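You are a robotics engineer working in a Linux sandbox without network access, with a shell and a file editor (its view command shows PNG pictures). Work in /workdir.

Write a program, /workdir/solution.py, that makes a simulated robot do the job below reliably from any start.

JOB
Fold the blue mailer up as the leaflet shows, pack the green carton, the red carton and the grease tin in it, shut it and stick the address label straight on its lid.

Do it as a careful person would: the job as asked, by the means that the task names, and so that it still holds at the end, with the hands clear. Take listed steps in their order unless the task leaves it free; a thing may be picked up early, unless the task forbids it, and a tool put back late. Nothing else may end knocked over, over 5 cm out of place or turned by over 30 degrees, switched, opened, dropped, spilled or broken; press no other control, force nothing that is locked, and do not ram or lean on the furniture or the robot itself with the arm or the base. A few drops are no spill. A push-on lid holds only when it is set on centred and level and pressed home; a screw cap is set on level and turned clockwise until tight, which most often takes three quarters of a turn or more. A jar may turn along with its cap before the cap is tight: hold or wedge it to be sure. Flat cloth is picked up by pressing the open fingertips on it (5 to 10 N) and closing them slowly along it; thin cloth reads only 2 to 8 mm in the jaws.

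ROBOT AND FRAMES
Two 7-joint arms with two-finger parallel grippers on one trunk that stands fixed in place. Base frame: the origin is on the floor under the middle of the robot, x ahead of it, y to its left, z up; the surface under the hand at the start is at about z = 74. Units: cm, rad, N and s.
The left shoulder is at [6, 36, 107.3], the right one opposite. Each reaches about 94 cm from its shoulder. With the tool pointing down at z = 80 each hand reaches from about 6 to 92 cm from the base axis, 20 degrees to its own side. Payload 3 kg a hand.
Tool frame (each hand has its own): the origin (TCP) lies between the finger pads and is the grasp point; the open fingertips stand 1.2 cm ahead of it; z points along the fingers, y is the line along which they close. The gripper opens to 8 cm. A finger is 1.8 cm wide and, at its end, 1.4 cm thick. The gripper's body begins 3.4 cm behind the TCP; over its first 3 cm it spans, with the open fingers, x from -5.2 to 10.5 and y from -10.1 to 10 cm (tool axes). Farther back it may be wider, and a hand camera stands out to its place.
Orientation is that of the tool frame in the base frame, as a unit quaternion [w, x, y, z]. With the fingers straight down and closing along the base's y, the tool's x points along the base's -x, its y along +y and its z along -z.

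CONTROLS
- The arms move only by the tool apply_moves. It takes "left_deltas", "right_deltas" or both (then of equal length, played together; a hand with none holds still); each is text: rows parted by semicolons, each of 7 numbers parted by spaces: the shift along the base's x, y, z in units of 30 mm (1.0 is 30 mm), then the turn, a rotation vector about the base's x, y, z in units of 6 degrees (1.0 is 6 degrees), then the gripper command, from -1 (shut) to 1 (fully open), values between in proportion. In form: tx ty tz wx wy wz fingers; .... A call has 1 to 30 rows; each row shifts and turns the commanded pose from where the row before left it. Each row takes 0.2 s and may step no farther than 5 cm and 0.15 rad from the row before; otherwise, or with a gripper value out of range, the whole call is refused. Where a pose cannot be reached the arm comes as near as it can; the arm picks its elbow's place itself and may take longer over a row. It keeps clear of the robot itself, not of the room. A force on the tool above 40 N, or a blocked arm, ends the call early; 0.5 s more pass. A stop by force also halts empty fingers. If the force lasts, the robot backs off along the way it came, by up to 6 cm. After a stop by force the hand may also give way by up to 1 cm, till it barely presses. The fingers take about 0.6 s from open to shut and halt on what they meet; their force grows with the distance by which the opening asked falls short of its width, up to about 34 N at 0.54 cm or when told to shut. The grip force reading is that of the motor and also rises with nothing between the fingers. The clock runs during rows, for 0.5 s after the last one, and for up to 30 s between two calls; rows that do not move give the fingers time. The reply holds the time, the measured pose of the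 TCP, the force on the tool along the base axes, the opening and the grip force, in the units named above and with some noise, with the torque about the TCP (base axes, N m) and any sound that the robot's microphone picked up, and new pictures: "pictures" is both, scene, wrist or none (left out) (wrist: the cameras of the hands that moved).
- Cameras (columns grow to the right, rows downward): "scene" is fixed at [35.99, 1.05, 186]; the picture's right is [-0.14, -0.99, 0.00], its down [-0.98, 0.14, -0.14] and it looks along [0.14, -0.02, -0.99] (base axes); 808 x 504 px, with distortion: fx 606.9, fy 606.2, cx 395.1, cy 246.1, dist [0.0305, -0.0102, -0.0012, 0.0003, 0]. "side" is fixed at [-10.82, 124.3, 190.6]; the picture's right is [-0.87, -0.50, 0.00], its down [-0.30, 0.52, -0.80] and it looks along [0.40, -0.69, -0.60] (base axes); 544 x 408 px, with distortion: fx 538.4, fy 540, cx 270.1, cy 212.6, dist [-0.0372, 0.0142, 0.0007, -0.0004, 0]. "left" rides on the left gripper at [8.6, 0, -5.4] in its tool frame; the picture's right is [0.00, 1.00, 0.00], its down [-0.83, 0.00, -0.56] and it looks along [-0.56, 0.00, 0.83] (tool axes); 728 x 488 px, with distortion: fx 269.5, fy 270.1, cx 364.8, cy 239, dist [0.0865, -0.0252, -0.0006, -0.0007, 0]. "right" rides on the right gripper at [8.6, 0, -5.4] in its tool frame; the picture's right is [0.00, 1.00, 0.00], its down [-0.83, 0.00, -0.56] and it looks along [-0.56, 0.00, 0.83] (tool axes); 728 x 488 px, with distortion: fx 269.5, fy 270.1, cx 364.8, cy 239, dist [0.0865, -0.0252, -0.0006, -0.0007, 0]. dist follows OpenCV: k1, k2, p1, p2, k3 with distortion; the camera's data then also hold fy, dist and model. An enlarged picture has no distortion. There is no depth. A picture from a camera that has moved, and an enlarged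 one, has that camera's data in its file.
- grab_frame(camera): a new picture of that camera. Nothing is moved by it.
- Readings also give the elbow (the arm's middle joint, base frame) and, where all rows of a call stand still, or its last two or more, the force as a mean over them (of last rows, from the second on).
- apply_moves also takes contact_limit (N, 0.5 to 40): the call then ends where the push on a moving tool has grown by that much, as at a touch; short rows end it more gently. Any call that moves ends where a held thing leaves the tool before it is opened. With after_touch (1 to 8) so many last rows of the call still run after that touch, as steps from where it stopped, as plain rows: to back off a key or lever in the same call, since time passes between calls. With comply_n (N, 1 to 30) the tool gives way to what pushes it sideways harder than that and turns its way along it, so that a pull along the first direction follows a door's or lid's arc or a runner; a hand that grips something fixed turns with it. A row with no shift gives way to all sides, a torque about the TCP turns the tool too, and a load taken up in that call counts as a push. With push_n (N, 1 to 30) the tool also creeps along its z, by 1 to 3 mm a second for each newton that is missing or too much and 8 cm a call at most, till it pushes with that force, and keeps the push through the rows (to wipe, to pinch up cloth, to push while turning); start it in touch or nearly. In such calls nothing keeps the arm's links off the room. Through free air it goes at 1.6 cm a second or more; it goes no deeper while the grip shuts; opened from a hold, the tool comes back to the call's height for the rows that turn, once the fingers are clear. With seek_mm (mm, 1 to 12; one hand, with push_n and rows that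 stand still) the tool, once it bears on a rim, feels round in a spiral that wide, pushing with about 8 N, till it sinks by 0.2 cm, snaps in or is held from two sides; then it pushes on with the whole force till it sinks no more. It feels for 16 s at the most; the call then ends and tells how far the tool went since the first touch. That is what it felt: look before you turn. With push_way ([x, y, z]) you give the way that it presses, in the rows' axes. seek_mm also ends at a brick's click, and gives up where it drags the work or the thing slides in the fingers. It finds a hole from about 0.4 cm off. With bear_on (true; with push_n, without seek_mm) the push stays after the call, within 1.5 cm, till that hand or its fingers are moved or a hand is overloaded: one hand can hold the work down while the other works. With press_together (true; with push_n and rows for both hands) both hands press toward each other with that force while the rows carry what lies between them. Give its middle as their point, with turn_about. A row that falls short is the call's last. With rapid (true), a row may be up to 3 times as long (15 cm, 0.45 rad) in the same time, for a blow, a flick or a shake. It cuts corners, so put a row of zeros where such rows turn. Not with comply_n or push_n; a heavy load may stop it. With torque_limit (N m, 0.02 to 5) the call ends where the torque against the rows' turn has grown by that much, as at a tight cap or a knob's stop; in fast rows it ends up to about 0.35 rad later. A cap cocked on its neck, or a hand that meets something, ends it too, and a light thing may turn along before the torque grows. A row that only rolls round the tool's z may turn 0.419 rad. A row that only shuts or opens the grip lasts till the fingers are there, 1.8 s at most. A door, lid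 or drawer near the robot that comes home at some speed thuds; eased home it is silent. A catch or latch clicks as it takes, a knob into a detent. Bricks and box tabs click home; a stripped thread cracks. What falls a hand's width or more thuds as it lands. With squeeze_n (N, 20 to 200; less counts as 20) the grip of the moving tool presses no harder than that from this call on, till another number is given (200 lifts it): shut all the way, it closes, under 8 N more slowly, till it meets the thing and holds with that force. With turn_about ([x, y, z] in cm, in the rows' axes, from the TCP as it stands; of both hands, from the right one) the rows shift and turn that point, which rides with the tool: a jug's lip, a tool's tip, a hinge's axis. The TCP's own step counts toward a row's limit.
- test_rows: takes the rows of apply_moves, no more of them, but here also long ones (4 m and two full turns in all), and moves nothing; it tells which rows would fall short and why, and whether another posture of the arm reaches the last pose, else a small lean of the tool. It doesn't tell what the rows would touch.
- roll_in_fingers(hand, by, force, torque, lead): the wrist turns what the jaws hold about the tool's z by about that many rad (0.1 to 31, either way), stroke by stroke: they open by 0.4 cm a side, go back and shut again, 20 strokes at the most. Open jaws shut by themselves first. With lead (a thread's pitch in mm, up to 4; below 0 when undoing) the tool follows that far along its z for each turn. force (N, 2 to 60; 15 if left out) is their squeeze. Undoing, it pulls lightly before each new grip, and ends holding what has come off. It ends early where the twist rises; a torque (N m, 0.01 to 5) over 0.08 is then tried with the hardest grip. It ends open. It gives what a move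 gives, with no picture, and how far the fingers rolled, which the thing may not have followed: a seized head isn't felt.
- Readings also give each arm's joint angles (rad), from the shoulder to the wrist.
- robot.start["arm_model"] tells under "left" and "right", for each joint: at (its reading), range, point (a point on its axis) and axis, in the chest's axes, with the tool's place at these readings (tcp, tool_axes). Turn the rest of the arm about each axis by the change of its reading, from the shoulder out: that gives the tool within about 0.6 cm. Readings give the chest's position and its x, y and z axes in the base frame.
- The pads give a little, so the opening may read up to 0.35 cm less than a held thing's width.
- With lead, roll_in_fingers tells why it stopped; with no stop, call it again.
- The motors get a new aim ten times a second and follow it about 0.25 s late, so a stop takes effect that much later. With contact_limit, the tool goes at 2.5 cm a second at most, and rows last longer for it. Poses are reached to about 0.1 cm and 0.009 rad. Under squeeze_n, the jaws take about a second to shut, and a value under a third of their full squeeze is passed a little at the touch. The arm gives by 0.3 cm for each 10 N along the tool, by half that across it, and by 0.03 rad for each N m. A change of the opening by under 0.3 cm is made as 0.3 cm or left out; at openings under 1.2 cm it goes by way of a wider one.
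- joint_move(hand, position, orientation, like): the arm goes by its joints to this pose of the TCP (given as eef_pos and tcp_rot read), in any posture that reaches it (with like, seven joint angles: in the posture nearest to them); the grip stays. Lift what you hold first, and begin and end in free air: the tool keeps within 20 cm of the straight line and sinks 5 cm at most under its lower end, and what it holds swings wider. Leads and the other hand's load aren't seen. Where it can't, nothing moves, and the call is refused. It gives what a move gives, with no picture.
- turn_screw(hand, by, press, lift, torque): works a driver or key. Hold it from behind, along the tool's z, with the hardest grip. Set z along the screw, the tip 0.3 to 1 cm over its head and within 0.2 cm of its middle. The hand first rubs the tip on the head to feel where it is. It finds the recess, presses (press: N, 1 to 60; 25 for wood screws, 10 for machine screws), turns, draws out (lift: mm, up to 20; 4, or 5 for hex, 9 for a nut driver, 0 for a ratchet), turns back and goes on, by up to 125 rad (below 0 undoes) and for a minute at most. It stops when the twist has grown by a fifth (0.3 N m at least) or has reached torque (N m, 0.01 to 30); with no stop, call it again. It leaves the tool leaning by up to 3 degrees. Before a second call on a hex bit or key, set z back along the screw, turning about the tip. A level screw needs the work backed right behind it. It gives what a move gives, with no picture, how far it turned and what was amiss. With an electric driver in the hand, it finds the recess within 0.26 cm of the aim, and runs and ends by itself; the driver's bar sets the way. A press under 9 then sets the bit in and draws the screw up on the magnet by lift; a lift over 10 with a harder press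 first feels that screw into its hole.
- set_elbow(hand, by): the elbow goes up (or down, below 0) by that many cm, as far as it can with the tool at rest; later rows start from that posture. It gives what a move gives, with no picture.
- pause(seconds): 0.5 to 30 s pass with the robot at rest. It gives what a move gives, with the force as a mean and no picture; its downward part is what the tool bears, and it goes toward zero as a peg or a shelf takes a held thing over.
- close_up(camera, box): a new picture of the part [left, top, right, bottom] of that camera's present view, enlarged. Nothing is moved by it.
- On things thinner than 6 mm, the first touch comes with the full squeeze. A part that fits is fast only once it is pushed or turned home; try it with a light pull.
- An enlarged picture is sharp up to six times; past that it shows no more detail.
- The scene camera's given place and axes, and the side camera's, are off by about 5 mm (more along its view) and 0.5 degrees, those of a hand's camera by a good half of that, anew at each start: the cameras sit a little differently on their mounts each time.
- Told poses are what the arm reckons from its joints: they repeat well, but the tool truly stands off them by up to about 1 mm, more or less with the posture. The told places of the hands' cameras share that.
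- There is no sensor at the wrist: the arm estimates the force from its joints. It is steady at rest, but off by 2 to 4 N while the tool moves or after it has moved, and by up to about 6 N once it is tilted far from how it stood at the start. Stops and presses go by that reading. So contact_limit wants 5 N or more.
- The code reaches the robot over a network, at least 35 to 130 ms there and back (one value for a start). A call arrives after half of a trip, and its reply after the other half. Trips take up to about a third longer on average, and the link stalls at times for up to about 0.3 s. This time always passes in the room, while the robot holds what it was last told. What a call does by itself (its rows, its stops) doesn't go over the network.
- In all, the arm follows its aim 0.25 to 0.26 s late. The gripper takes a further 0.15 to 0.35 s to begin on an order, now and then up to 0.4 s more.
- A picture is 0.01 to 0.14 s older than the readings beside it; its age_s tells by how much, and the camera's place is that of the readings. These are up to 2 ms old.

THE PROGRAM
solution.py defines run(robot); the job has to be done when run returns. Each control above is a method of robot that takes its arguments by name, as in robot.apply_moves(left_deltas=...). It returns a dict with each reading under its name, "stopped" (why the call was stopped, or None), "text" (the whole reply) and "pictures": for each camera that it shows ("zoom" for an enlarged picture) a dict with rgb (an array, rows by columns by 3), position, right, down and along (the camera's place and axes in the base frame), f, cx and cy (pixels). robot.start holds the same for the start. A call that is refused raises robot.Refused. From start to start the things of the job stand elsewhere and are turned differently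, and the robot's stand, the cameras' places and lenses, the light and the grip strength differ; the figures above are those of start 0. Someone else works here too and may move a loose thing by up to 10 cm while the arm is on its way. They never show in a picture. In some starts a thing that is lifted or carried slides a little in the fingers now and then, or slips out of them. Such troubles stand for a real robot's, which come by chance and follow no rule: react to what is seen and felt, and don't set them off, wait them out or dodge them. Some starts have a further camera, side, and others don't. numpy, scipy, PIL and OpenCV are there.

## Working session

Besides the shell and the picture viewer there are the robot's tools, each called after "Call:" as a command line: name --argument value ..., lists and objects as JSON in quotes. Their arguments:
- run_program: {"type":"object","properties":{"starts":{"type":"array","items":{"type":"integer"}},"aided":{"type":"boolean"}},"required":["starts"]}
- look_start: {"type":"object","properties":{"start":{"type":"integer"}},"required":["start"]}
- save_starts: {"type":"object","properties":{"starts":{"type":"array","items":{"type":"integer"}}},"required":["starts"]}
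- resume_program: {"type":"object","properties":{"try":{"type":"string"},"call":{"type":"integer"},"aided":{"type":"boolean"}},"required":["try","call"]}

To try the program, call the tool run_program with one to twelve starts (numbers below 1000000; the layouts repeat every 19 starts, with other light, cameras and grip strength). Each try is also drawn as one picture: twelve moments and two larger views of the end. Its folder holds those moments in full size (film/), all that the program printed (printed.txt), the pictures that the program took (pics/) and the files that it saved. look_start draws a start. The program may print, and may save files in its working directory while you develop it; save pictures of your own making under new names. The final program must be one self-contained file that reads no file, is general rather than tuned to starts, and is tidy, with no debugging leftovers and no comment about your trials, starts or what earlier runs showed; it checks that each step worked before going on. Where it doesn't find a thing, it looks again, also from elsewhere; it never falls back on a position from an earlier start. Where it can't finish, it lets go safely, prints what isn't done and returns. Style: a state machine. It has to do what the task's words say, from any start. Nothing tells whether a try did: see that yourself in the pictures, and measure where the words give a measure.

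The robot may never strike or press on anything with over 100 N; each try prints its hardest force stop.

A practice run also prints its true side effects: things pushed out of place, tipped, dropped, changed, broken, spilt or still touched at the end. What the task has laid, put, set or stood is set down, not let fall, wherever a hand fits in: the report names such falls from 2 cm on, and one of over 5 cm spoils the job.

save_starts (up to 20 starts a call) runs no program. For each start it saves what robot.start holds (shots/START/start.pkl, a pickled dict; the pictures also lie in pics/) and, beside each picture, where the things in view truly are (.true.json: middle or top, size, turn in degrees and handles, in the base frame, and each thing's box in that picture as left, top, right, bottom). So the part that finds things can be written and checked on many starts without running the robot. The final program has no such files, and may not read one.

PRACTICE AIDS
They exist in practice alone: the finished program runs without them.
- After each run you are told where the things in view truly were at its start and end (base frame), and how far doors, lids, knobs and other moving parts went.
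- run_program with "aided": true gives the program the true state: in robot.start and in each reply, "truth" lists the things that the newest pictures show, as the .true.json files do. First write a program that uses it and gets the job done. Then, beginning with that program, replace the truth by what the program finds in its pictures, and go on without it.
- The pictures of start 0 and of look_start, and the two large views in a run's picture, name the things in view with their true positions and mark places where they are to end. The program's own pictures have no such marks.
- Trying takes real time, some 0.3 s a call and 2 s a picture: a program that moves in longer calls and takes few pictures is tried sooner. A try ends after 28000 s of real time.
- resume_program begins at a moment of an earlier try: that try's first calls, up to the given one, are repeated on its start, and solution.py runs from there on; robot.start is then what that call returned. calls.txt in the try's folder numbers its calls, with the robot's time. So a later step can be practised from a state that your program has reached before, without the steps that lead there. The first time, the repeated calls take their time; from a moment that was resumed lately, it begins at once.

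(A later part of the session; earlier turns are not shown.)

```bash
cd /workdir; sed -n 330,640p dev/f/60_job.py
```

```text
        self.go(frame, [astride_side(10, 3.2, -roll, 0, (0.92 + 2.2 * sin(roll)) / cos(roll))
                        for roll in (0, 5, 10, 15)])
        self.squeezes += 1
        self.go(frame, astride_side(10, 3.2, -15, 3.2, 1.5))
        self.go(frame, [tips_at((9.5, 0, 4.5), tool(-90), 4.5, 3), tips_at((10, -1, 9.3), tool(-90), 4.5),
                        tips_at((17, -3, 11), tool(-90), 4.5), tips_at((23, -6, 20), tool(-70), 4.5)])

    # -------- states: packing

    def centre(self):
        self.tick_off('fold the mailer')
        return 'centre' if self.recentre(2.5) else 'pick'

    def recentre(self, tolerance):
        """Brings the box to the place for packing and shutting, if it is farther from it than that."""
        goal = self.bench.place_for('packing', 1)
        if self.mailer.offset_from(goal) < tolerance:
            return False
        self.expect('lid')
        frame, grip, leave = self.anchor(1)
        self.carry(frame, grip, goal, 1.5)
        self.go(goal, aid=leave)
        self.stand_back()
        return True

    def next_good(self):
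        return next((name for name in SLOTS if f'pack the {name}' in self.to_do), None)

    def pick(self):
        """Takes up the next of the goods, unless it lies in the mailer."""
        name = self.next_good()
        if not name:
            return 'wing'
        self.expect('lid')
        good = self.eyes.seek(GOODS[name], self.places[name])
        if good:
            self.places[name] = good.top
        if self.is_at_mailer(self.places[name]):
            self.tick_off(f'pack the {name}')
            return 'pick'
        if not good:
            raise Trouble(f'the {name} is not seen')
        pose = self.hover_over(name, good)
        self.arms.move({'left': [pose.shifted(dz=6), pose.shifted(dz=2.5)]})
        if self.arms.touch_down('left', pose, 0.4, 10) > 0.5:
            raise Trouble(f'the fingers do not get down beside the {name}')
        self.arms.move({'left': [pose, pose.using(4.3, 5)]})
        self.arms.confirm_hold('left', name, 4.55, 5.3)
        self.arms.move({'left': [pose.shifted(dz=2, jaws=4.3, rows=3), pose.shifted(dz=9, jaws=4.3)]})
        return 'place'

    def hover_over(self, name, good):
        """Comes down over the thing till it is twice seen in the same place, and gives the pose to grip it in."""
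        slot, yaw = SLOTS[name], -20.0
        for height in (14, 6, 6, 6, 6, None):
            top = vec(*good.top[:2], self.bench.height_at(good.top) + GOOD_HEIGHT)
            if name == 'grease tin':                            # leaning away, the hand reaches nearer
                self.lean = np.interp(top[0], (27, 42), (18, 0))
                R = tool(0, self.lean)
            else:
                self.lean, yaw = 0.0, wrap(good.yaw, np.clip(yaw - 90, -130, -95), 180)
                R = rot_z(yaw) @ DOWN
            pose = tips_at(top - rise(slot.depth) + R[:, 0] * slot.off_centre, R, 6.2)
            if height is None:
                break
            if height == 6 and np.linalg.norm((pose.shifted(dz=6).p - self.arms.aim['left'].p)) < 0.6:
                return pose
            self.arms.move({'left': [pose.shifted(dz=height)]}, **FAST)
            good = self.eyes.find(GOODS[name], top, ['left'])
            if not good or self.is_at_mailer(good.top):
                break
            self.places[name] = good.top
        raise Trouble(f'the {name} does not stay in sight and in place')

    def place(self):
        """Lays the cartons side by side on the floor, and the tin on them."""
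        if 'left' not in self.arms.held:
            return 'pick'
        name = self.arms.held['left'].name
        slot = SLOTS[name]
        low = tips_at((-slot.u, slot.v - slot.off_centre, 2.6 + 2.5 * sin(self.lean)), tool(-90, self.lean), 4.3)
        frame = self.approach(-1, [low.shifted(20 + slot.u, -9, 9), low.shifted(0, -4, 9), low.shifted(dz=7.4)])
        self.go(frame, [low.shifted(dz=7.4), low.shifted(dz=4.5)])
        self.places[name] = self.mailer.to_base((slot.u, slot.v, 2.5))
        self.arms.touch_down('left', frame.place(low), 0.3, 10)
        self.go(frame, frame.take(self.arms.aim['left']).using(5.6, 4))
        self.go(frame, [low.shifted(dz=4.5, jaws=5.6, rows=4), low.shifted(dz=6.4, jaws=5.6),
                        low.shifted(0, -6, 11, jaws=5.6), low.shifted(20 + slot.u, -9, 14, jaws=5.6)])
        self.stand_back()
        return 'pick'

    # -------- states: the lid

    def wing(self):
        """Folds a wing of the lid so far that it springs back to just inside the side wall."""
        side = next((side for side in (1, -1) if self.folds[END[side] + ' wing'] < 86), None)
        if not side:
            return 'crease_tuck'
        if self.recentre(6):
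            return 'wing'
        name = END[side] + ' wing'
        self.expect('lid', **{name: 93.0})
        frame, _, leave = self.anchor(side)
        now = self.folds[name] - 8 * (self.folds[name] > 20)
        start, last = on_wing(now, 3, gap=1), on_wing(80)
        self.go(frame, [start.shifted(7, 0, 8, rows=1), start.shifted(4, 0, 2, rows=1), start], step=4)
        self.go(frame, [on_wing(angle) for angle in (0, 10, 20, 30, 45, 60, 75, 90, 105, 120, 140, 150, 160)
                        if angle >= now - 5])
        self.arms.wait(8)
        self.go(frame, [on_wing(135), on_wing(110), last, last.shifted(4, -2, 8, R=tool(-90))])
        self.go(frame, aid=leave)
        self.stand_back()
        return 'wing'

    def crease_tuck(self):
        """Starts the tuck flap's crease in the jaws, so that the flap leans forward."""
        self.expect('lid', 'tuck')
        frame, _, leave = self.anchor(-1)
        now = self.folds['tuck'] * (self.folds['tuck'] > 10)
        self.go(frame, [tips_at((16, 3, 29), tool(-30), 4), tuck_pinch(now, 4, 1, off=5), tuck_pinch(now, 4, 3),
                        tuck_pinch(now, 0, 5)])
        self.hold_card(frame.work, 'tuck flap')
        self.go(frame, [tuck_pinch(angle) for angle in (8, 16, 24, 32, 40, 50) if angle > min(now, 45)])
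        self.expect('lid', tuck=25.0)
        self.arms.wait(3)
        self.go(frame, [tuck_pinch(40), tuck_pinch(28), tuck_pinch(25, 4, 4), tuck_pinch(25, 4, 2, off=4)])
        self.go(frame, aid=leave)
        self.stand_back()
        return 'shut'

    def shut(self):
        """Folds the tuck flap down against the lid and, holding both so, swings the lid shut."""
        lid, tuck = self.folds['lid'], self.folds['tuck']
        if lid > 82:
            self.folds.update(SHUT)
            self.tick_off('shut the lid')
            return 'take_label'
        self.expect(**SHUT)
        astride = lid < 62
        if lid < 18:
            self.fold_tuck()
        elif astride:
            self.take_ridge(lid, tuck)
        else:
            self.approach(-1, on_lid(lid, 6.5).shifted(dz=6))
        for legs in SWING:
            legs = [leg for leg in legs if leg[0] > self.folds['lid'] + 2]
            if legs and astride:
                self.look()
                self.go(self.mailer.facing(-1), [astride_ridge(*leg) for leg in legs])
                self.folds.update(lid=legs[-1][0] - 6.0, tuck=legs[-1][1] + 4.0)
        self.look()
        frame, start = self.mailer.facing(-1), self.folds['lid'] + 7
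        self.go(frame, [on_lid(start, 5.5), on_lid(start + 1, 6.5)])
        self.folds.update(lid=start - 6, tuck=178 - start)
        self.look()
        frame = self.mailer.facing(-1)
        self.go(frame, [on_lid(lid, 6.5) for lid in (80, 85, 91, 97) if lid > start])
        self.arms.wait(12)
        self.go(frame, [on_lid(91, 6.5), on_lid(84, 6.5), on_lid(84, 6.5).shifted(dz=8)])
        self.stand_back()
        return 'shut'

    def fold_tuck(self):
        """One finger bears the tuck flap down while the other backs the upright lid."""
        frame = self.approach(-1, [on_tuck_edge(25, 1, above=9).shifted(du=10), on_tuck_edge(25, 1, above=5)])
        self.go(frame, [on_tuck_edge(25, 2, above=1), on_tuck_edge(25, 3, above=0.2)]
                + [on_tuck_edge(tuck) for tuck in (30, 38, 46, 58, 70, 82)])
        self.go(frame, [astride_ridge(4, tuck, 0, slack) for tuck, slack in ((100, 0.8), (110, 0.5), (118, 0.1))])
        self.folds.update(lid=3.0, tuck=118.0)

    def take_ridge(self, lid, tuck):
        """Gets astride the tuck crease of a lid that has sprung half open."""
        tilt = 10.0
        first = astride_ridge(lid, tuck, tilt, 0.4, 0.7)
        frame = self.approach(-1, first.shifted(dz=7, jaws=8))
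        self.go(frame, [first.shifted(dz=2, jaws=8), first]
                + [astride_ridge(lid + 3, tuck + (116 - tuck) * share, tilt, 0, 0.7 + 0.3 * share)
                   for share in (0.2, 0.4, 0.6, 0.8, 1)])
        self.folds['tuck'] = 116.0

    # -------- states: the label

    def take_label(self):
        """Bends up the end of the label that stands out from its feeder, pinches it and peels the label off."""
        def pinch(v, z, jaws, rows):
            return label_pinch(0, v, z, 58, self.lean, jaws, rows)

        self.expect()
        label = self.eyes.seek(LABEL, self.bench.label.top)
        if label and self.is_at_mailer(label.top):
            return 'smooth_label'
        if not label or abs(label.top[2] - TABLE - FEEDER_TOP) > 1:
            raise Trouble('the label is not seen on its feeder')
        # Close to the shoulder the hand has to come in from the side; after a failure it takes the other way.
        self.lean = 35.0 * ((label.top[0] < 43.5) == self.visits['take_label'] % 2)
        self.go(label_frame(label), tips_at((0, 4, 17), tool(0, -35), 3), **FAST)
        feeder = self.follow_label(label)
        self.go(feeder, [label_pinch(0, 1, 16, 58, self.lean or -35, 3, 1), pinch(-4.6, 11, 4.5, 1)], **FAST)
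        self.follow_label(label)
        under = [pinch(-4.8, 8, 5.2, 2), pinch(-4.5, 5.3, 5.2, 2), pinch(-2.55, 5.3, 5.2, 4), pinch(-2.55, 6.5, 5.2, 4)]
        lift = [pinch(-2.55 + 0.4 * t ** 2, 6.5 + 1.6 * t, 5.2 - 3.7 * t, 2) for t in np.arange(1, 7) / 6]
        self.go(feeder, under + lift + [pinch(-2.15, 8.1, 0, 5)])
        self.arms.confirm_hold('right', 'label', 0.012, 0.3)
        self.go(feeder, [pinch(-1.4, 11, 0, 6), pinch(2, 16, 0, 8)])
        return 'stick_label'

    def follow_label(self, before):
        """The label's frame, if it is still where it was."""
        label = self.eyes.find(LABEL, before.top, ['right'])
        if not label or label_frame(label).offset_from(label_frame(before), 4) > 1.2:
            raise Trouble('the label is not where it was')
        return label_frame(label)

    def stick_label(self):
        """Lays the label's free end on the lid, pins it there and lets go of the other end."""
        if 'right' not in self.arms.held:
            return 'take_label'
        held, pitch = Pinched(self.lean, 0.0, 0.0, 5.0), 35 + 0.43 * self.lean
        shown = label_pinch(LABEL_U, -4, 13.5, pitch, held.lean, 0)
        watch = tips_at((LABEL_U, 5, 14), tool(105, 27), 2.4)
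        pin = tips_at((LABEL_U, 3, RIM), tool(105, 25 + 0.29 * held.lean), 2.4, corner=(0.85, 0, TIP))
        frame = self.approach(1, [label_pinch(LABEL_U, -4, 18, 58, held.lean, 0, 1), shown])
        self.go(frame, aid=[tips_at((-12, 8, 22), tool(135), 2.4), watch])
        held = self.eyes.find_held_label('right', 'left', held)
        lay, leave = label_laid(held, pitch)
        self.go(frame, aid=pin.shifted(0, 2, 3))
        frame = self.approach(1, lay[0].shifted(dz=1.3))
        self.go(frame, lay[:2])
        del self.arms.held['right']                             # from here on the glue holds it
        self.go(frame, lay[2:])
        self.go(frame, aid=[pin.shifted(dz=1, rows=3), pin.shifted(dz=0.2, rows=3), pin.shifted(dz=-0.35, rows=6)])
        self.go(frame, leave)
        self.go(frame, [leave[-1].shifted(0, -3, 5), tips_at((16, -6, 22), tool(0), 1.5)],
                [pin.shifted(dz=1, rows=3), pin.shifted(dz=7)])
        self.stand_back()
        return 'smooth_label'

    def smooth_label(self):
        """Dabs the label down along its length, and presses the lid home beside it."""
        label = self.label_on_lid()
        dabs = [tips_at((-label.x, label.y + v, RIM), tool(-90), 2.2) for v in (3, 0, -3)]
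        frame = self.approach(-1, dabs[0].shifted(dz=7))
        self.go(frame, [dab.shifted(dz=dz, rows=rows) for dab in dabs
                        for dz, rows in ((2, 2), (0.35, 3), (-0.25, 4), (0.35, 3), (2, 2))])
        touch = tips_at((-label.x, -4.1, RIM), tool(-90), 8)
        frame = self.approach(-1, touch.shifted(dz=9))
        self.go(frame, [touch.shifted(dz=4), touch.shifted(dz=0.4, rows=6), touch.shifted(dz=-1.0, rows=5)])
        self.arms.wait(5)
        self.go(frame, [touch.shifted(dz=0.4, rows=4), touch.shifted(dz=9)])
        self.stand_back()
        return 'inspect'

    def label_on_lid(self):
        """The label's place, turn and height in the mailer's frame."""
        label = self.eyes.seek(LABEL, self.mailer.to_base((LABEL_U, 0, RIM)))
        if not label or not self.is_at_mailer(label.top):
            raise Trouble('the label is not seen on the lid')
        return Stuck(*self.mailer.from_base(label.top), wrap(label.yaw - self.mailer.yaw, -90, 180))

    def inspect(self):
        label = self.label_on_lid()
        if label.z > RIM + 0.35:                                # the lid or the label still stands up
            return 'smooth_label'
        if abs(label.turn) < 6 and abs(label.x) < 5.8 and abs(label.y) < 1.6:
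            self.tick_off('stick the label')
        return 'done'

    # -------- states: when something goes wrong

    def recover(self):
        """Takes the hands away, sees how things stand, and goes back to the step."""
        self.withdraw(keep=(*SLOTS, 'label'))
        if self.mailer:
            self.stand_back(in_doubt=True)
        return self.interrupted

    def withdraw(self, keep=()):
        """Sets down and lets go of all but the things to keep, and backs the hands out to their parks."""
        arms = self.arms
        arms.settle(HANDS)
        for hand, hold in list(arms.held.items()):
            if hold.name not in (*keep, 'tuck flap'):
                with suppress(Trouble):
                    depth = arms.tips(hand)[2] - TABLE - 0.5
                    arms.touch_down(hand, arms.aim[hand].shifted(dz=-depth), max(depth / 30, 0.2))
        ways = {}
        for hand in HANDS:
            here = arms.aim[hand]
            if hand not in arms.held or arms.held[hand].name not in keep:
                here = here.using(min(arms.opening(hand) + 2, 8), 4)
            if self.mailer and arms.tips(hand)[2] < TABLE + 30:
                ways[hand] = way_out(here, self.mailer.facing(1 if hand == 'right' else -1))
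        for leg in range(3):
            try:
                arms.move({hand: [way[leg]] for hand, way in ways.items()}, step=2)
            except Trouble:
                arms.settle(HANDS)
        arms.park()
        arms.settle(HANDS)


def run(robot):
    job = Job(robot)
    try:
        job.run()
    finally:
        if job.to_do:
            with suppress(Trouble):
                job.withdraw()
            print('Not done:', ', '.join(job.to_do))
```

```bash
cd /workdir; cat dev/f/90_dev.py dev/f/91_truth.py dev/t20.py dev/tinset.py; sed -n '/^def turned/,$p' dev/f_ctx14b/32_eyes.py
```

```text
# ================= dev only
import sys, json, time, traceback
np.set_printoptions(precision=2, suppress=True, linewidth=200)
LOG = open('log.txt', 'w')
REC = open('looks.jsonl', 'w')
def log(*a):
    print(*a, file=LOG); LOG.flush()
def where():
    f = sys._getframe(); n = []
    while f:
        if f.f_code.co_name in Job.__dict__ and f.f_code.co_name not in ('go', 'run'): n.append('%s:%d' % (f.f_code.co_name, f.f_lineno))
        f = f.f_back
    return '<'.join(n)
TR = {}; ALL = {}; NC = [0]; PICS = []
def absorb(r):
    for t in r.get('truth') or []: TR[t['name']] = t; ALL[t['name']] = t
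_call = Arms.call
def call(self, control, **k):
    try: r = _call(self, control, **k)
    except Trouble as e:
        log('REFUSED', e); NC[0] += 1; raise
    NC[0] += 1
    if control in ('grab_frame', 'close_up'):
        absorb(r); PICS.append((NC[0], k['camera'], control == 'close_up')); return r
    hs = [h for h in HANDS if h + '_deltas' in k or k.get('hand') == h]
    ex = [l for l in r['text'].split('\n') if not l.startswith(('left_', 'right_', 'chest', 'clock', 'stopped', 'stops so far')) and 'joints allow' not in l and l.strip()]
    log('#%d t=%.0f %s' % (NC[0], r['clock'], where().split('<')[0] if control == 'apply_moves' else control),
        *['| %s e%.2f F%d,%d,%d o%.2f el%d,%d' % (h[0], np.linalg.norm(vec(*r[h + '_eef_pos']) - self.aim[h].p), *np.round(r[h + '_force']), r[h + '_opening'], *r[h + '_elbow'][:2]) for h in hs],
        (r['stopped'] or '')[:95], *[e[-110:] for e in ex])
    return r
Arms.call = call
ROWS = open('rows.jsonl', 'w')
_play = Arms.play
def play(self, rows, **k):
    for h, ps in rows.items():
        ROWS.write(json.dumps(dict(h=h, n=NC[0] + 1, w=where().replace('<run', ''), q=self.now[h + '_joint angles'], P=[[*p.p.round(2), *rotvec(p.R).round(2)] for p in ps])) + '\n')
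    ROWS.flush(); return _play(self, rows, **k)
Arms.play = play
_str = Arms.straighten
def straighten(self, hand):
    j = vec(*self.now[hand + '_joint angles']); _str(self, hand); log('   straighten', hand, j, vec(*self.now[hand + '_joint angles']))
Arms.straighten = straighten
NAMES = {'front': 'front wall', 'back': 'back wall', 'lid': 'lid', 'tuck': 'tuck flap'}
for e in END.values():
    NAMES.update({e + ' outer': e + ' outer wall', e + ' top': e + ' wall top', e + ' inner': e + ' inner wall', e + ' front ear': e + ' front ear', e + ' back ear': e + ' back ear', e + ' wing': e + ' lid wing'})
SHORT = {n: ''.join(w[0].upper() if w in ('left', 'right', 'front', 'back') else w[0] if w != 'ear' else '' for w in n.split()) if n not in ('lid', 'tuck') else n for n in NAMES}
PIV = {'front': (0, -5.66), 'back': (0, 5.66), 'lid': (0, 12.59), 'tuck': (0, 23.53)}
for sg, e in END.items():
    PIV.update({e + ' outer': (9.83 * sg, 0), e + ' top': (16.73 * sg, 0), e + ' inner': (17.41 * sg, 0), e + ' front ear': (9.48 * sg, -9.19), e + ' back ear': (9.48 * sg, 9.19), e + ' wing': (8.7 * sg, 17.9)})
def true_state(folds):
    got = {n: TR['blue mailer ' + m]['now'] for n, m in NAMES.items() if 'blue mailer ' + m in TR}
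    full = dict(folds, **got); P = []; Q = []; W = []
    m = TR.get('blue mailer')
    if m: P.append((0, 0)); Q.append(m['centre'][:2]); W.append(1)
    for n in got:
        chain = []; p = PANELS[n].parent
        while p != 'floor': chain.append(p); p = PANELS[p].parent
        w = 1 if all(c in got for c in chain) else .15
        if n in ('tuck', 'left wing', 'right wing') and w < 1: continue
        P.append(on_panel(n, full, *PIV[n], .15)[:2]); Q.append(TR['blue mailer ' + NAMES[n]]['pivot'][:2]); W.append(w)
    if not P: return None, got
    P, Q, W = np.array(P, float), np.array(Q, float), np.array(W)[:, None]
    pm, qm = (P * W).sum(0) / W.sum(), (Q * W).sum(0) / W.sum(); a, c = (P - pm) * W, Q - qm
    s_, c_ = (a[:, 0] * c[:, 1] - a[:, 1] * c[:, 0]).sum(), (a * c).sum()
    if m: s_ += 30 * sin(m['yaw']); c_ += 30 * cos(m['yaw'])
    if 'lid' in got: ax = TR['blue mailer lid']['axis']; s_ += 60 * ax[1]; c_ += 60 * ax[0]
    yaw = np.degrees(np.arctan2(s_, c_)); o = qm - rot_z(yaw)[:2, :2] @ pm
    return Frame(o[0], o[1], yaw), got
def fr(F): return F and [round(float(v), 2) for v in (F.x, F.y, F.yaw)]
def record(kind, **k):
    REC.write(json.dumps(dict(kind=kind, where=where(), pics=list(PICS), truth=TR, **k)) + '\n'); REC.flush()
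def fresh(): TR.clear(); PICS.clear()
def show(got): return ' '.join('%s=%.0f' % (SHORT[n], v) for n, v in got.items() if abs(v) > .9)
EDGES={0:28.5,1:25.5,2:38,3:24,4:29.5,5:29,6:43.5,7:34,8:40,9:29,10:40,11:25.5,12:39.5,13:39.5,14:34.5,15:39,16:34,17:34.5,18:40}
CENTRES=[(46.0,2.7),(43.3,-1),(50.7,-6.4),(35.5,7.5),(41.6,-3.1),(46.9,9.5),(56.3,16.5),(51,11.7),(56.4,8.1),(46,3.1),(56.6,-2.1),(38,4.2),(55.1,-4.8),(52.3,-2),(51.8,-2.1),(58.1,-3),(47.3,5.5),(46.3,6.4),(51.8,-6.1)]
REAR=[50.5,51,54,55,51.5,49,53.5,50.5,52.5,50.5,50,50.5,53.5,54,53.5,50,55,55,53.5]
def tframe(n): t = ALL[n]; return Frame(*t['centre'][:2], t['yaw'])
def tframe(n): t = ALL[n]; return Frame(*t['centre'][:2], t['yaw'])
def wrap_method(cls, name):
    def deco(f):
        orig = getattr(cls, name); setattr(cls, name, lambda self, *a, **k: f(orig, self, *a, **k)); return f
    return deco
LASTFIT = [None]
_sight = sight_mailer
def sight_mailer(*a):
    LASTFIT[0] = _sight(*a); return LASTFIT[0]
@wrap_method(Eyes, 'survey')
def _(orig, self):
    absorb(self.arms.now); fresh()
    try: M, B = orig(self)
    finally: T, _ = true_state(FLAT); record('survey', true=fr(T))
    lay = int(np.argmin([np.hypot(M.x - x, M.y - y) for x, y in CENTRES]))
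    log('layout', lay, fr(M), 'true', fr(T), 'edge %.1f rear %.1f' % (B.edge, B.rear), fr(B.board.frame), fr(label_frame(B.label)))
    log('CAL', json.dumps({n: [c.cast, *c.mount.round(3)] for n, c in self.cameras.items()}), json.dumps([B.edge, B.rear, fr(B.board.frame), B.label.top.tolist(), B.label.yaw]))
    return M, B
@wrap_method(Eyes, 'find_mailer')
def _(orig, self, frame, guesses, free, parked):
    fresh()
    try: return orig(self, frame, guesses, free, parked)
    finally:
        b = LASTFIT[0]; M, got = true_state(b.folds)
        record('mailer', prior=fr(frame), folds=guesses[0], guesses=guesses, free=free, true=fr(M), got=got, seen=fr(b.frame), seen_folds=b.folds)
        log('      LOOK', re.sub(r'^look:\d+<|<run.*', '', where()), fr(b.frame), 'd=%.2f s=%.2f' % (b.frame.offset_from(frame), b.share()), 'ERR=%.2f' % b.frame.offset_from(M) if M else '',
            *['%s=%.0f%s' % (SHORT.get(n, n), b.folds[n], '(%.0f)' % got[n] if n in got else '') for n in free], '|', show({n: v for n, v in got.items() if n not in free and abs(v - b.folds[n]) > 5 and n.split()[-1] not in ('top', 'inner')}))
def _find(orig, self, views, points):
    r = orig(self, views, points); name = next((n for n, s in GOODS.items() if s is self), 'address label'); t = TR.get(name)
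    record('find', name=name, near=points.mean((0, 1)).tolist())
    log('      FIND', name, len(views), r and (r.top, round(r.yaw, 1)), t and (t['centre'], t['yaw'], t['tilt'])); PICS.clear(); return r
wrap_method(Rigid, 'find')(_find); wrap_method(Tin, 'find')(_find)
@wrap_method(Eyes, 'find_held_label')
def _(orig, self, *a):
    fresh(); r = orig(self, *a); P = self.arms.pose('right'); t = TR.get('address label'); record('held', p=P.p.tolist(), R=P.R.tolist())
    log('      HELD', vec(*r), t and ((t['centre'] - P.p) @ P.R @ rot_y(r.lean), t['yaw'], t['tilt'])); return r
@wrap_method(Job, 'label_on_lid')
def _(orig, self):
    r = orig(self); log('      STUCK', vec(*r)); return r
STOP = None
class Halt(BaseException): pass
def _state(name):
    @wrap_method(Job, name)
    def _(orig, self):
        log('== %s' % name, 'call', NC[0])
        log('STATE', json.dumps(dict(state=name, call=NC[0], mailer=fr(self.mailer), folds=self.folds, hoped=self.hoped, to_do=self.to_do, side=self.side, clicks=self.arms.clicks, squeezes=self.squeezes, lean=self.lean, interrupted=self.interrupted, held=self.arms.held, places={k: v.tolist() for k, v in self.places.items()})))
        if name == STOP: raise Halt
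        try: return orig(self)
        except Trouble as e: log('TROUBLE', e); raise
for _n in 'survey overhang front_wall square_up back_wall side_wall centre pick place wing crease_tuck shut take_label stick_label smooth_label inspect recover'.split(): _state(_n)
_run = run
def run(robot):
    try: _run(robot)
    except Halt: pass
    except Exception: log(traceback.format_exc()); print(traceback.format_exc()[-600:])
import sys,time; sys.path.insert(0,'/workdir/dev')
from tinset import *
g=load_code(); globals().update(g)
name=sys.argv[1]; S=GOODS.get(name,LABEL); R=pickle.load(open('/workdir/dev/set_%s.pkl'%name.split()[0],'rb')); R=[r for r in R if re.search(sys.argv[2],r['run'])] if len(sys.argv)>2 else R
E=[];T=[]
for r in R:
    V=views_of(g,r); t=r['t']; z=r['near'][2]
    P=grid(r['B'][0]-4,r['B'][1],-62,66,z,CELL) if r['whole'] else around(r['near'],16)
    t0=time.time(); th=S.find(V,P); T.append(time.time()-t0)
    e=th and np.hypot(*(th.top[:2]-t['centre'][:2])); a=th and abs(wrap(th.yaw-t['yaw'],-90,180))
    far=not r['whole'] and np.abs(vec(*t['centre'][:2])-r['near'][:2]).max()>13
    if (not th and not far) or th and (e>.35 or a>2.5 or (th.height>2)!=(t['tilt']>45)): print(r['run'],len(V),os.path.basename(r['files'][0][0]),t['centre'],t['yaw'],t['tilt'],th and (th.top.round(1),round(th.yaw),th.height))
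    if th: E.append(e)
print(len(R),len(E),'err',np.percentile(E,[50,90,100]).round(2),'time',np.percentile(T,[50,90,100]).round(2))
import sys,pickle; sys.path.insert(0,'/workdir/dev')
from looks import *
def load_code():
    g={}
    for f in ('00_head','10_arms','20_card','30_sight','32_eyes','34_eyes'): exec(open('/workdir/dev/f/%s.py'%f).read(),g)
    return g
def records(name):
    out=[]
    for run in sorted(glob.glob('/workdir/runs/*')):
        if not os.path.exists(run+'/looks.jsonl') or not os.path.exists(run+'/log.txt'): continue
        cal=[l for l in open(run+'/log.txt') if l.startswith('CAL')]
        if not cal: continue
        cal=cal[0][4:]; i=cal.index('} [')+1; cams=json.loads(cal[:i]); B=json.loads(cal[i:])
        try: L=looks(run)
        except Exception as e: continue
        seen=set()
        for d in L:
            if d['kind']=='find' and d['name']==name and name in d['truth'] and len(d['files'])>1:
                t=d['truth'][name]; f=d['files']
                whole='zoom' not in f[0][0]
                if not whole:
                    k=max(i for i,(x,c) in enumerate(f) if c=='scene'); f=f[k:]
                key=(tuple(t['centre']),len(f),tuple(np.round(json.load(open(f[min(1,len(f)-1)][0][:-4]+'.json'))['position'])))
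                if key in seen: continue
                seen.add(key)
                out.append(dict(run=os.path.basename(run),files=f,cams=cams,B=B,t=t,near=d['near'],whole=whole,truth=d['truth']))
    return out
def views_of(g,r):
    cams={}
    for n,c in r['cams'].items():
        cams[n]=g['Camera'](); cams[n].cast=c[0]; cams[n].mount=np.array(c[1:])
    return [g['View'](picture(f),cams[c]) for f,c in r['files']]
if __name__=='__main__':
    for n in ('grease tin','green carton','red carton','address label'):
        R=records(n); print(n,len(R),len({r['run'] for r in R})); pickle.dump(R,open('/workdir/dev/set_%s.pkl'%n.split()[0],'wb'))
    g=load_code(); R=pickle.load(open('/workdir/dev/set_grease.pkl','rb')); tiles=[]
    for r in R[::2]:
        c=np.array(r['t']['centre'])+(0,0,.8); P=g['around']((0,0,0),4,.1)@g['rot_z'](r['t']['yaw']).T+c
        for v in views_of(g,r)[:2]:
            tiles.append(g['sample'](v.rgb,v.project(P))[::-1].astype('uint8'))
    tiles=tiles[:160]; tiles+=[tiles[0]*0]*(-len(tiles)%20)
    cv2.imwrite('/workdir/v/m1.png',np.vstack([np.hstack(tiles[i:i+20]) for i in range(0,len(tiles),20)])[:,:,::-1])
def turned(outline, yaw):
    return outline @ rot_z(yaw)[:2, :2].T


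Thing = namedtuple('Thing', 'top yaw')          # the middle of its top, and how it is turned


class Rigid(Shape):
    """A thing that lies level: a coloured patch on its top and, if it has a size, four coloured sides."""

    def __init__(self, colour, patch, size=None):
        self.patch = patch
        outlines, self.R, self.t = [patch], [np.eye(3)], [np.zeros(3)]
        for turn in (0, 90, 180, 270) if size else ():
            half, away = size[turn // 90 % 2] / 2, size[1 - turn // 90 % 2] / 2
            outlines.append(rectangle(half, -size[2], 0))
            self.R.append(rot_z(turn) @ rot_x(90))
            self.t.append(rot_z(turn) @ vec(0, -away, 0))
        super().__init__(colour, outlines, spacing=0.25)

    def placing(self, values):
        x, y, z, yaw = values
        return rot_z(yaw) @ self.R, self.t @ rot_z(yaw).T + (x, y, z)

    def find(self, views, points):
        """The thing, if the views show it clearly among the points, which lie at about the height of its top."""
        middle, fits = self.patch.mean(0), []
        for view in views:
            evidence = ramp(np.nan_to_num(view.plan(self.colour, points)), 0.55, 0.85)
            evidence = cv2.morphologyEx(evidence, cv2.MORPH_CLOSE, np.ones((3, 3), np.uint8))
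            (x, y, yaw), score = search(evidence, points, lambda yaw: [turned(self.patch - middle, yaw)],
                                        range(-180, 0, 10), 0.8)
            if score > 0.3:
                ways = [fit(self, self.placing, (*(vec(x, y) - turned(middle, way)), points[0, 0, 2], way),
                            (1, 1, 0.7, 8), views, (1, 0.6, 0.35, 0.2, 0.15))
                        for way in (yaw, yaw + 180)[:1 + middle.any()]]
                fits.append(max(ways, key=lambda way: cover(self, self.placing(way.x), views)))
        best = max((result for result in fits if self.is_clear(result)), key=Fit.merit, default=None)
        return best and Thing(best.x[:3], best.x[3])

    def is_clear(self, result):
        return result.clearest > 0.55 * len(self.rim[0])


class Tin:
    """The grease tin, told by a patch with white words that is bluer than the plain grey lid on all its sides."""

    PATCH = [(u0, u0 + width, -0.75, 0.75) for u0, width in ((-1.8, 0.9), (-0.9, 1.8), (0.9, 0.9))]
    BESIDE = [(u0, u0 + 1.5, v0, v0 + 0.8) for u0 in (-1.5, 0) for v0 in (-1.9, 1.1)]
    BEYOND = [(u0, u0 + 0.4, -0.6, 0.6) for u0 in (-2.5, 2.1)]

    def find(self, views, points):
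        best, thing = 0.17, None
        for view in views:
            pixels = view.project(points)
            tints = [sample(tint, pixels) for tint in view.tints()]
            for yaw in range(0, 180, 15):
                scores = self.likeness(*tints, yaw) * view.shows(pixels, 4)
                if scores.max() > best:
                    best, thing = scores.max(), Thing(points.reshape(-1, 3)[scores.argmax()], yaw)
        return thing

    def likeness(self, blue, green, light, yaw):
        def means(image, boxes):
            masks = [ramp(np.max([u0 - u, u - u1, v0 - v, v - v1], 0), CELL / 2, -CELL / 2) for u0, u1, v0, v1 in boxes]
            return np.array([cv2.filter2D(image, -1, mask / mask.sum()) for mask in masks])

        u, v = np.moveaxis(turned(grid(-3, 3 + CELL, -3, 3 + CELL, 0, CELL)[..., :2], -yaw), -1, 0)
        lid, whole = means(blue, self.BESIDE), [(-1.6, 1.6, -1.7, 1.7)]
        contrast = means(blue, self.PATCH).min(0) - np.maximum(lid.max(0), means(blue, self.BEYOND).max(0))
        left, words, right = means(light, self.PATCH)
        faults = (np.ptp(lid, axis=0) - 0.15, -0.15 - lid.min(0), 2 * means(np.abs(green), whole)[0] - 0.2,
                  -0.8 - words, 0.08 + np.maximum(left, right) - words)
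        return contrast - np.maximum(faults, 0).sum(0)


MAILER = blank_shape()
CARTON = (8.0, 5.0, 1.45)
GOODS = {'green carton': Rigid(GREEN, rectangle(4, 0, 2.5), CARTON),
         'red carton': Rigid(RED, rectangle(4, 0, 2.5), CARTON),
         'grease tin': Tin()}
LABEL = Rigid(WHITE, rectangle(3, -4, 4))
BOARD = rectangle(6, -12.5, 12.5)
BOARD_TOP, FEEDER_TOP, GOOD_HEIGHT = 0.8, 7.5, 1.6
```

```bash
cd /workdir/dev; cat f/00_head.py f/10_arms.py f/20_card.py f_ctx14b/30_sight.py f_ctx14b/32_eyes.py f_ctx14b/34_eyes.py f/40_bench.py f/50_moves.py f/60_job.py > ../solution.py; cd ..; python3 -m py_compile solution.py; python3 -m pyflakes solution.py 2>&1 | head; diff dev/f/34_eyes.py dev/f_ctx14b/34_eyes.py; diff dev/f/30_sight.py dev/f_ctx14b/30_sight.py; cp solution.py dev/fallback1.py; cat dev/ev.sh
```

```text
python3.13: No module named pyflakes
14a15,19
> def around(point, radius, cell=CELL):
>     x, y, z = point
>     return grid(x - radius, x + radius, y - radius, y + radius, z, cell)
> 
> 
22c27,28
<     return [cast(rim, eye, TABLE) for rim in MAILER.outlines(mailer_placing(frame, folds), eye)]
---
>     return [eye[:2] + (rim - eye)[:, :2] * (TABLE - eye[2]) / (rim - eye)[:, 2:]
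>             for rim in MAILER.outlines(mailer_placing(frame, folds), eye)]
90,99d89
< def around(point, radius, cell=CELL):
<     x, y, z = point
<     return grid(x - radius, x + radius, y - radius, y + radius, z, cell)
< 
< 
< def cast(points, eye, z):
<     """The x and y at which points fall on a level plane when seen from the eye."""
<     return eye[:2] + (points - eye)[:, :2] * (z - eye[2]) / (points - eye)[:, 2:]
< 
< 
#!/bin/bash
# events only
for r in "$@"; do echo "--- $r $(grep -o '^layout [0-9]*' $r/log.txt)"; grep -v '^STATE\|^CAL' $r/log.txt | grep 'TROUBLE\|HELD\|STUCK\|thud\|REFUSED\|force\|far as\|left the tool\|Traceback\|None' | cut -c1-170 | head -${N:-14}; done
```

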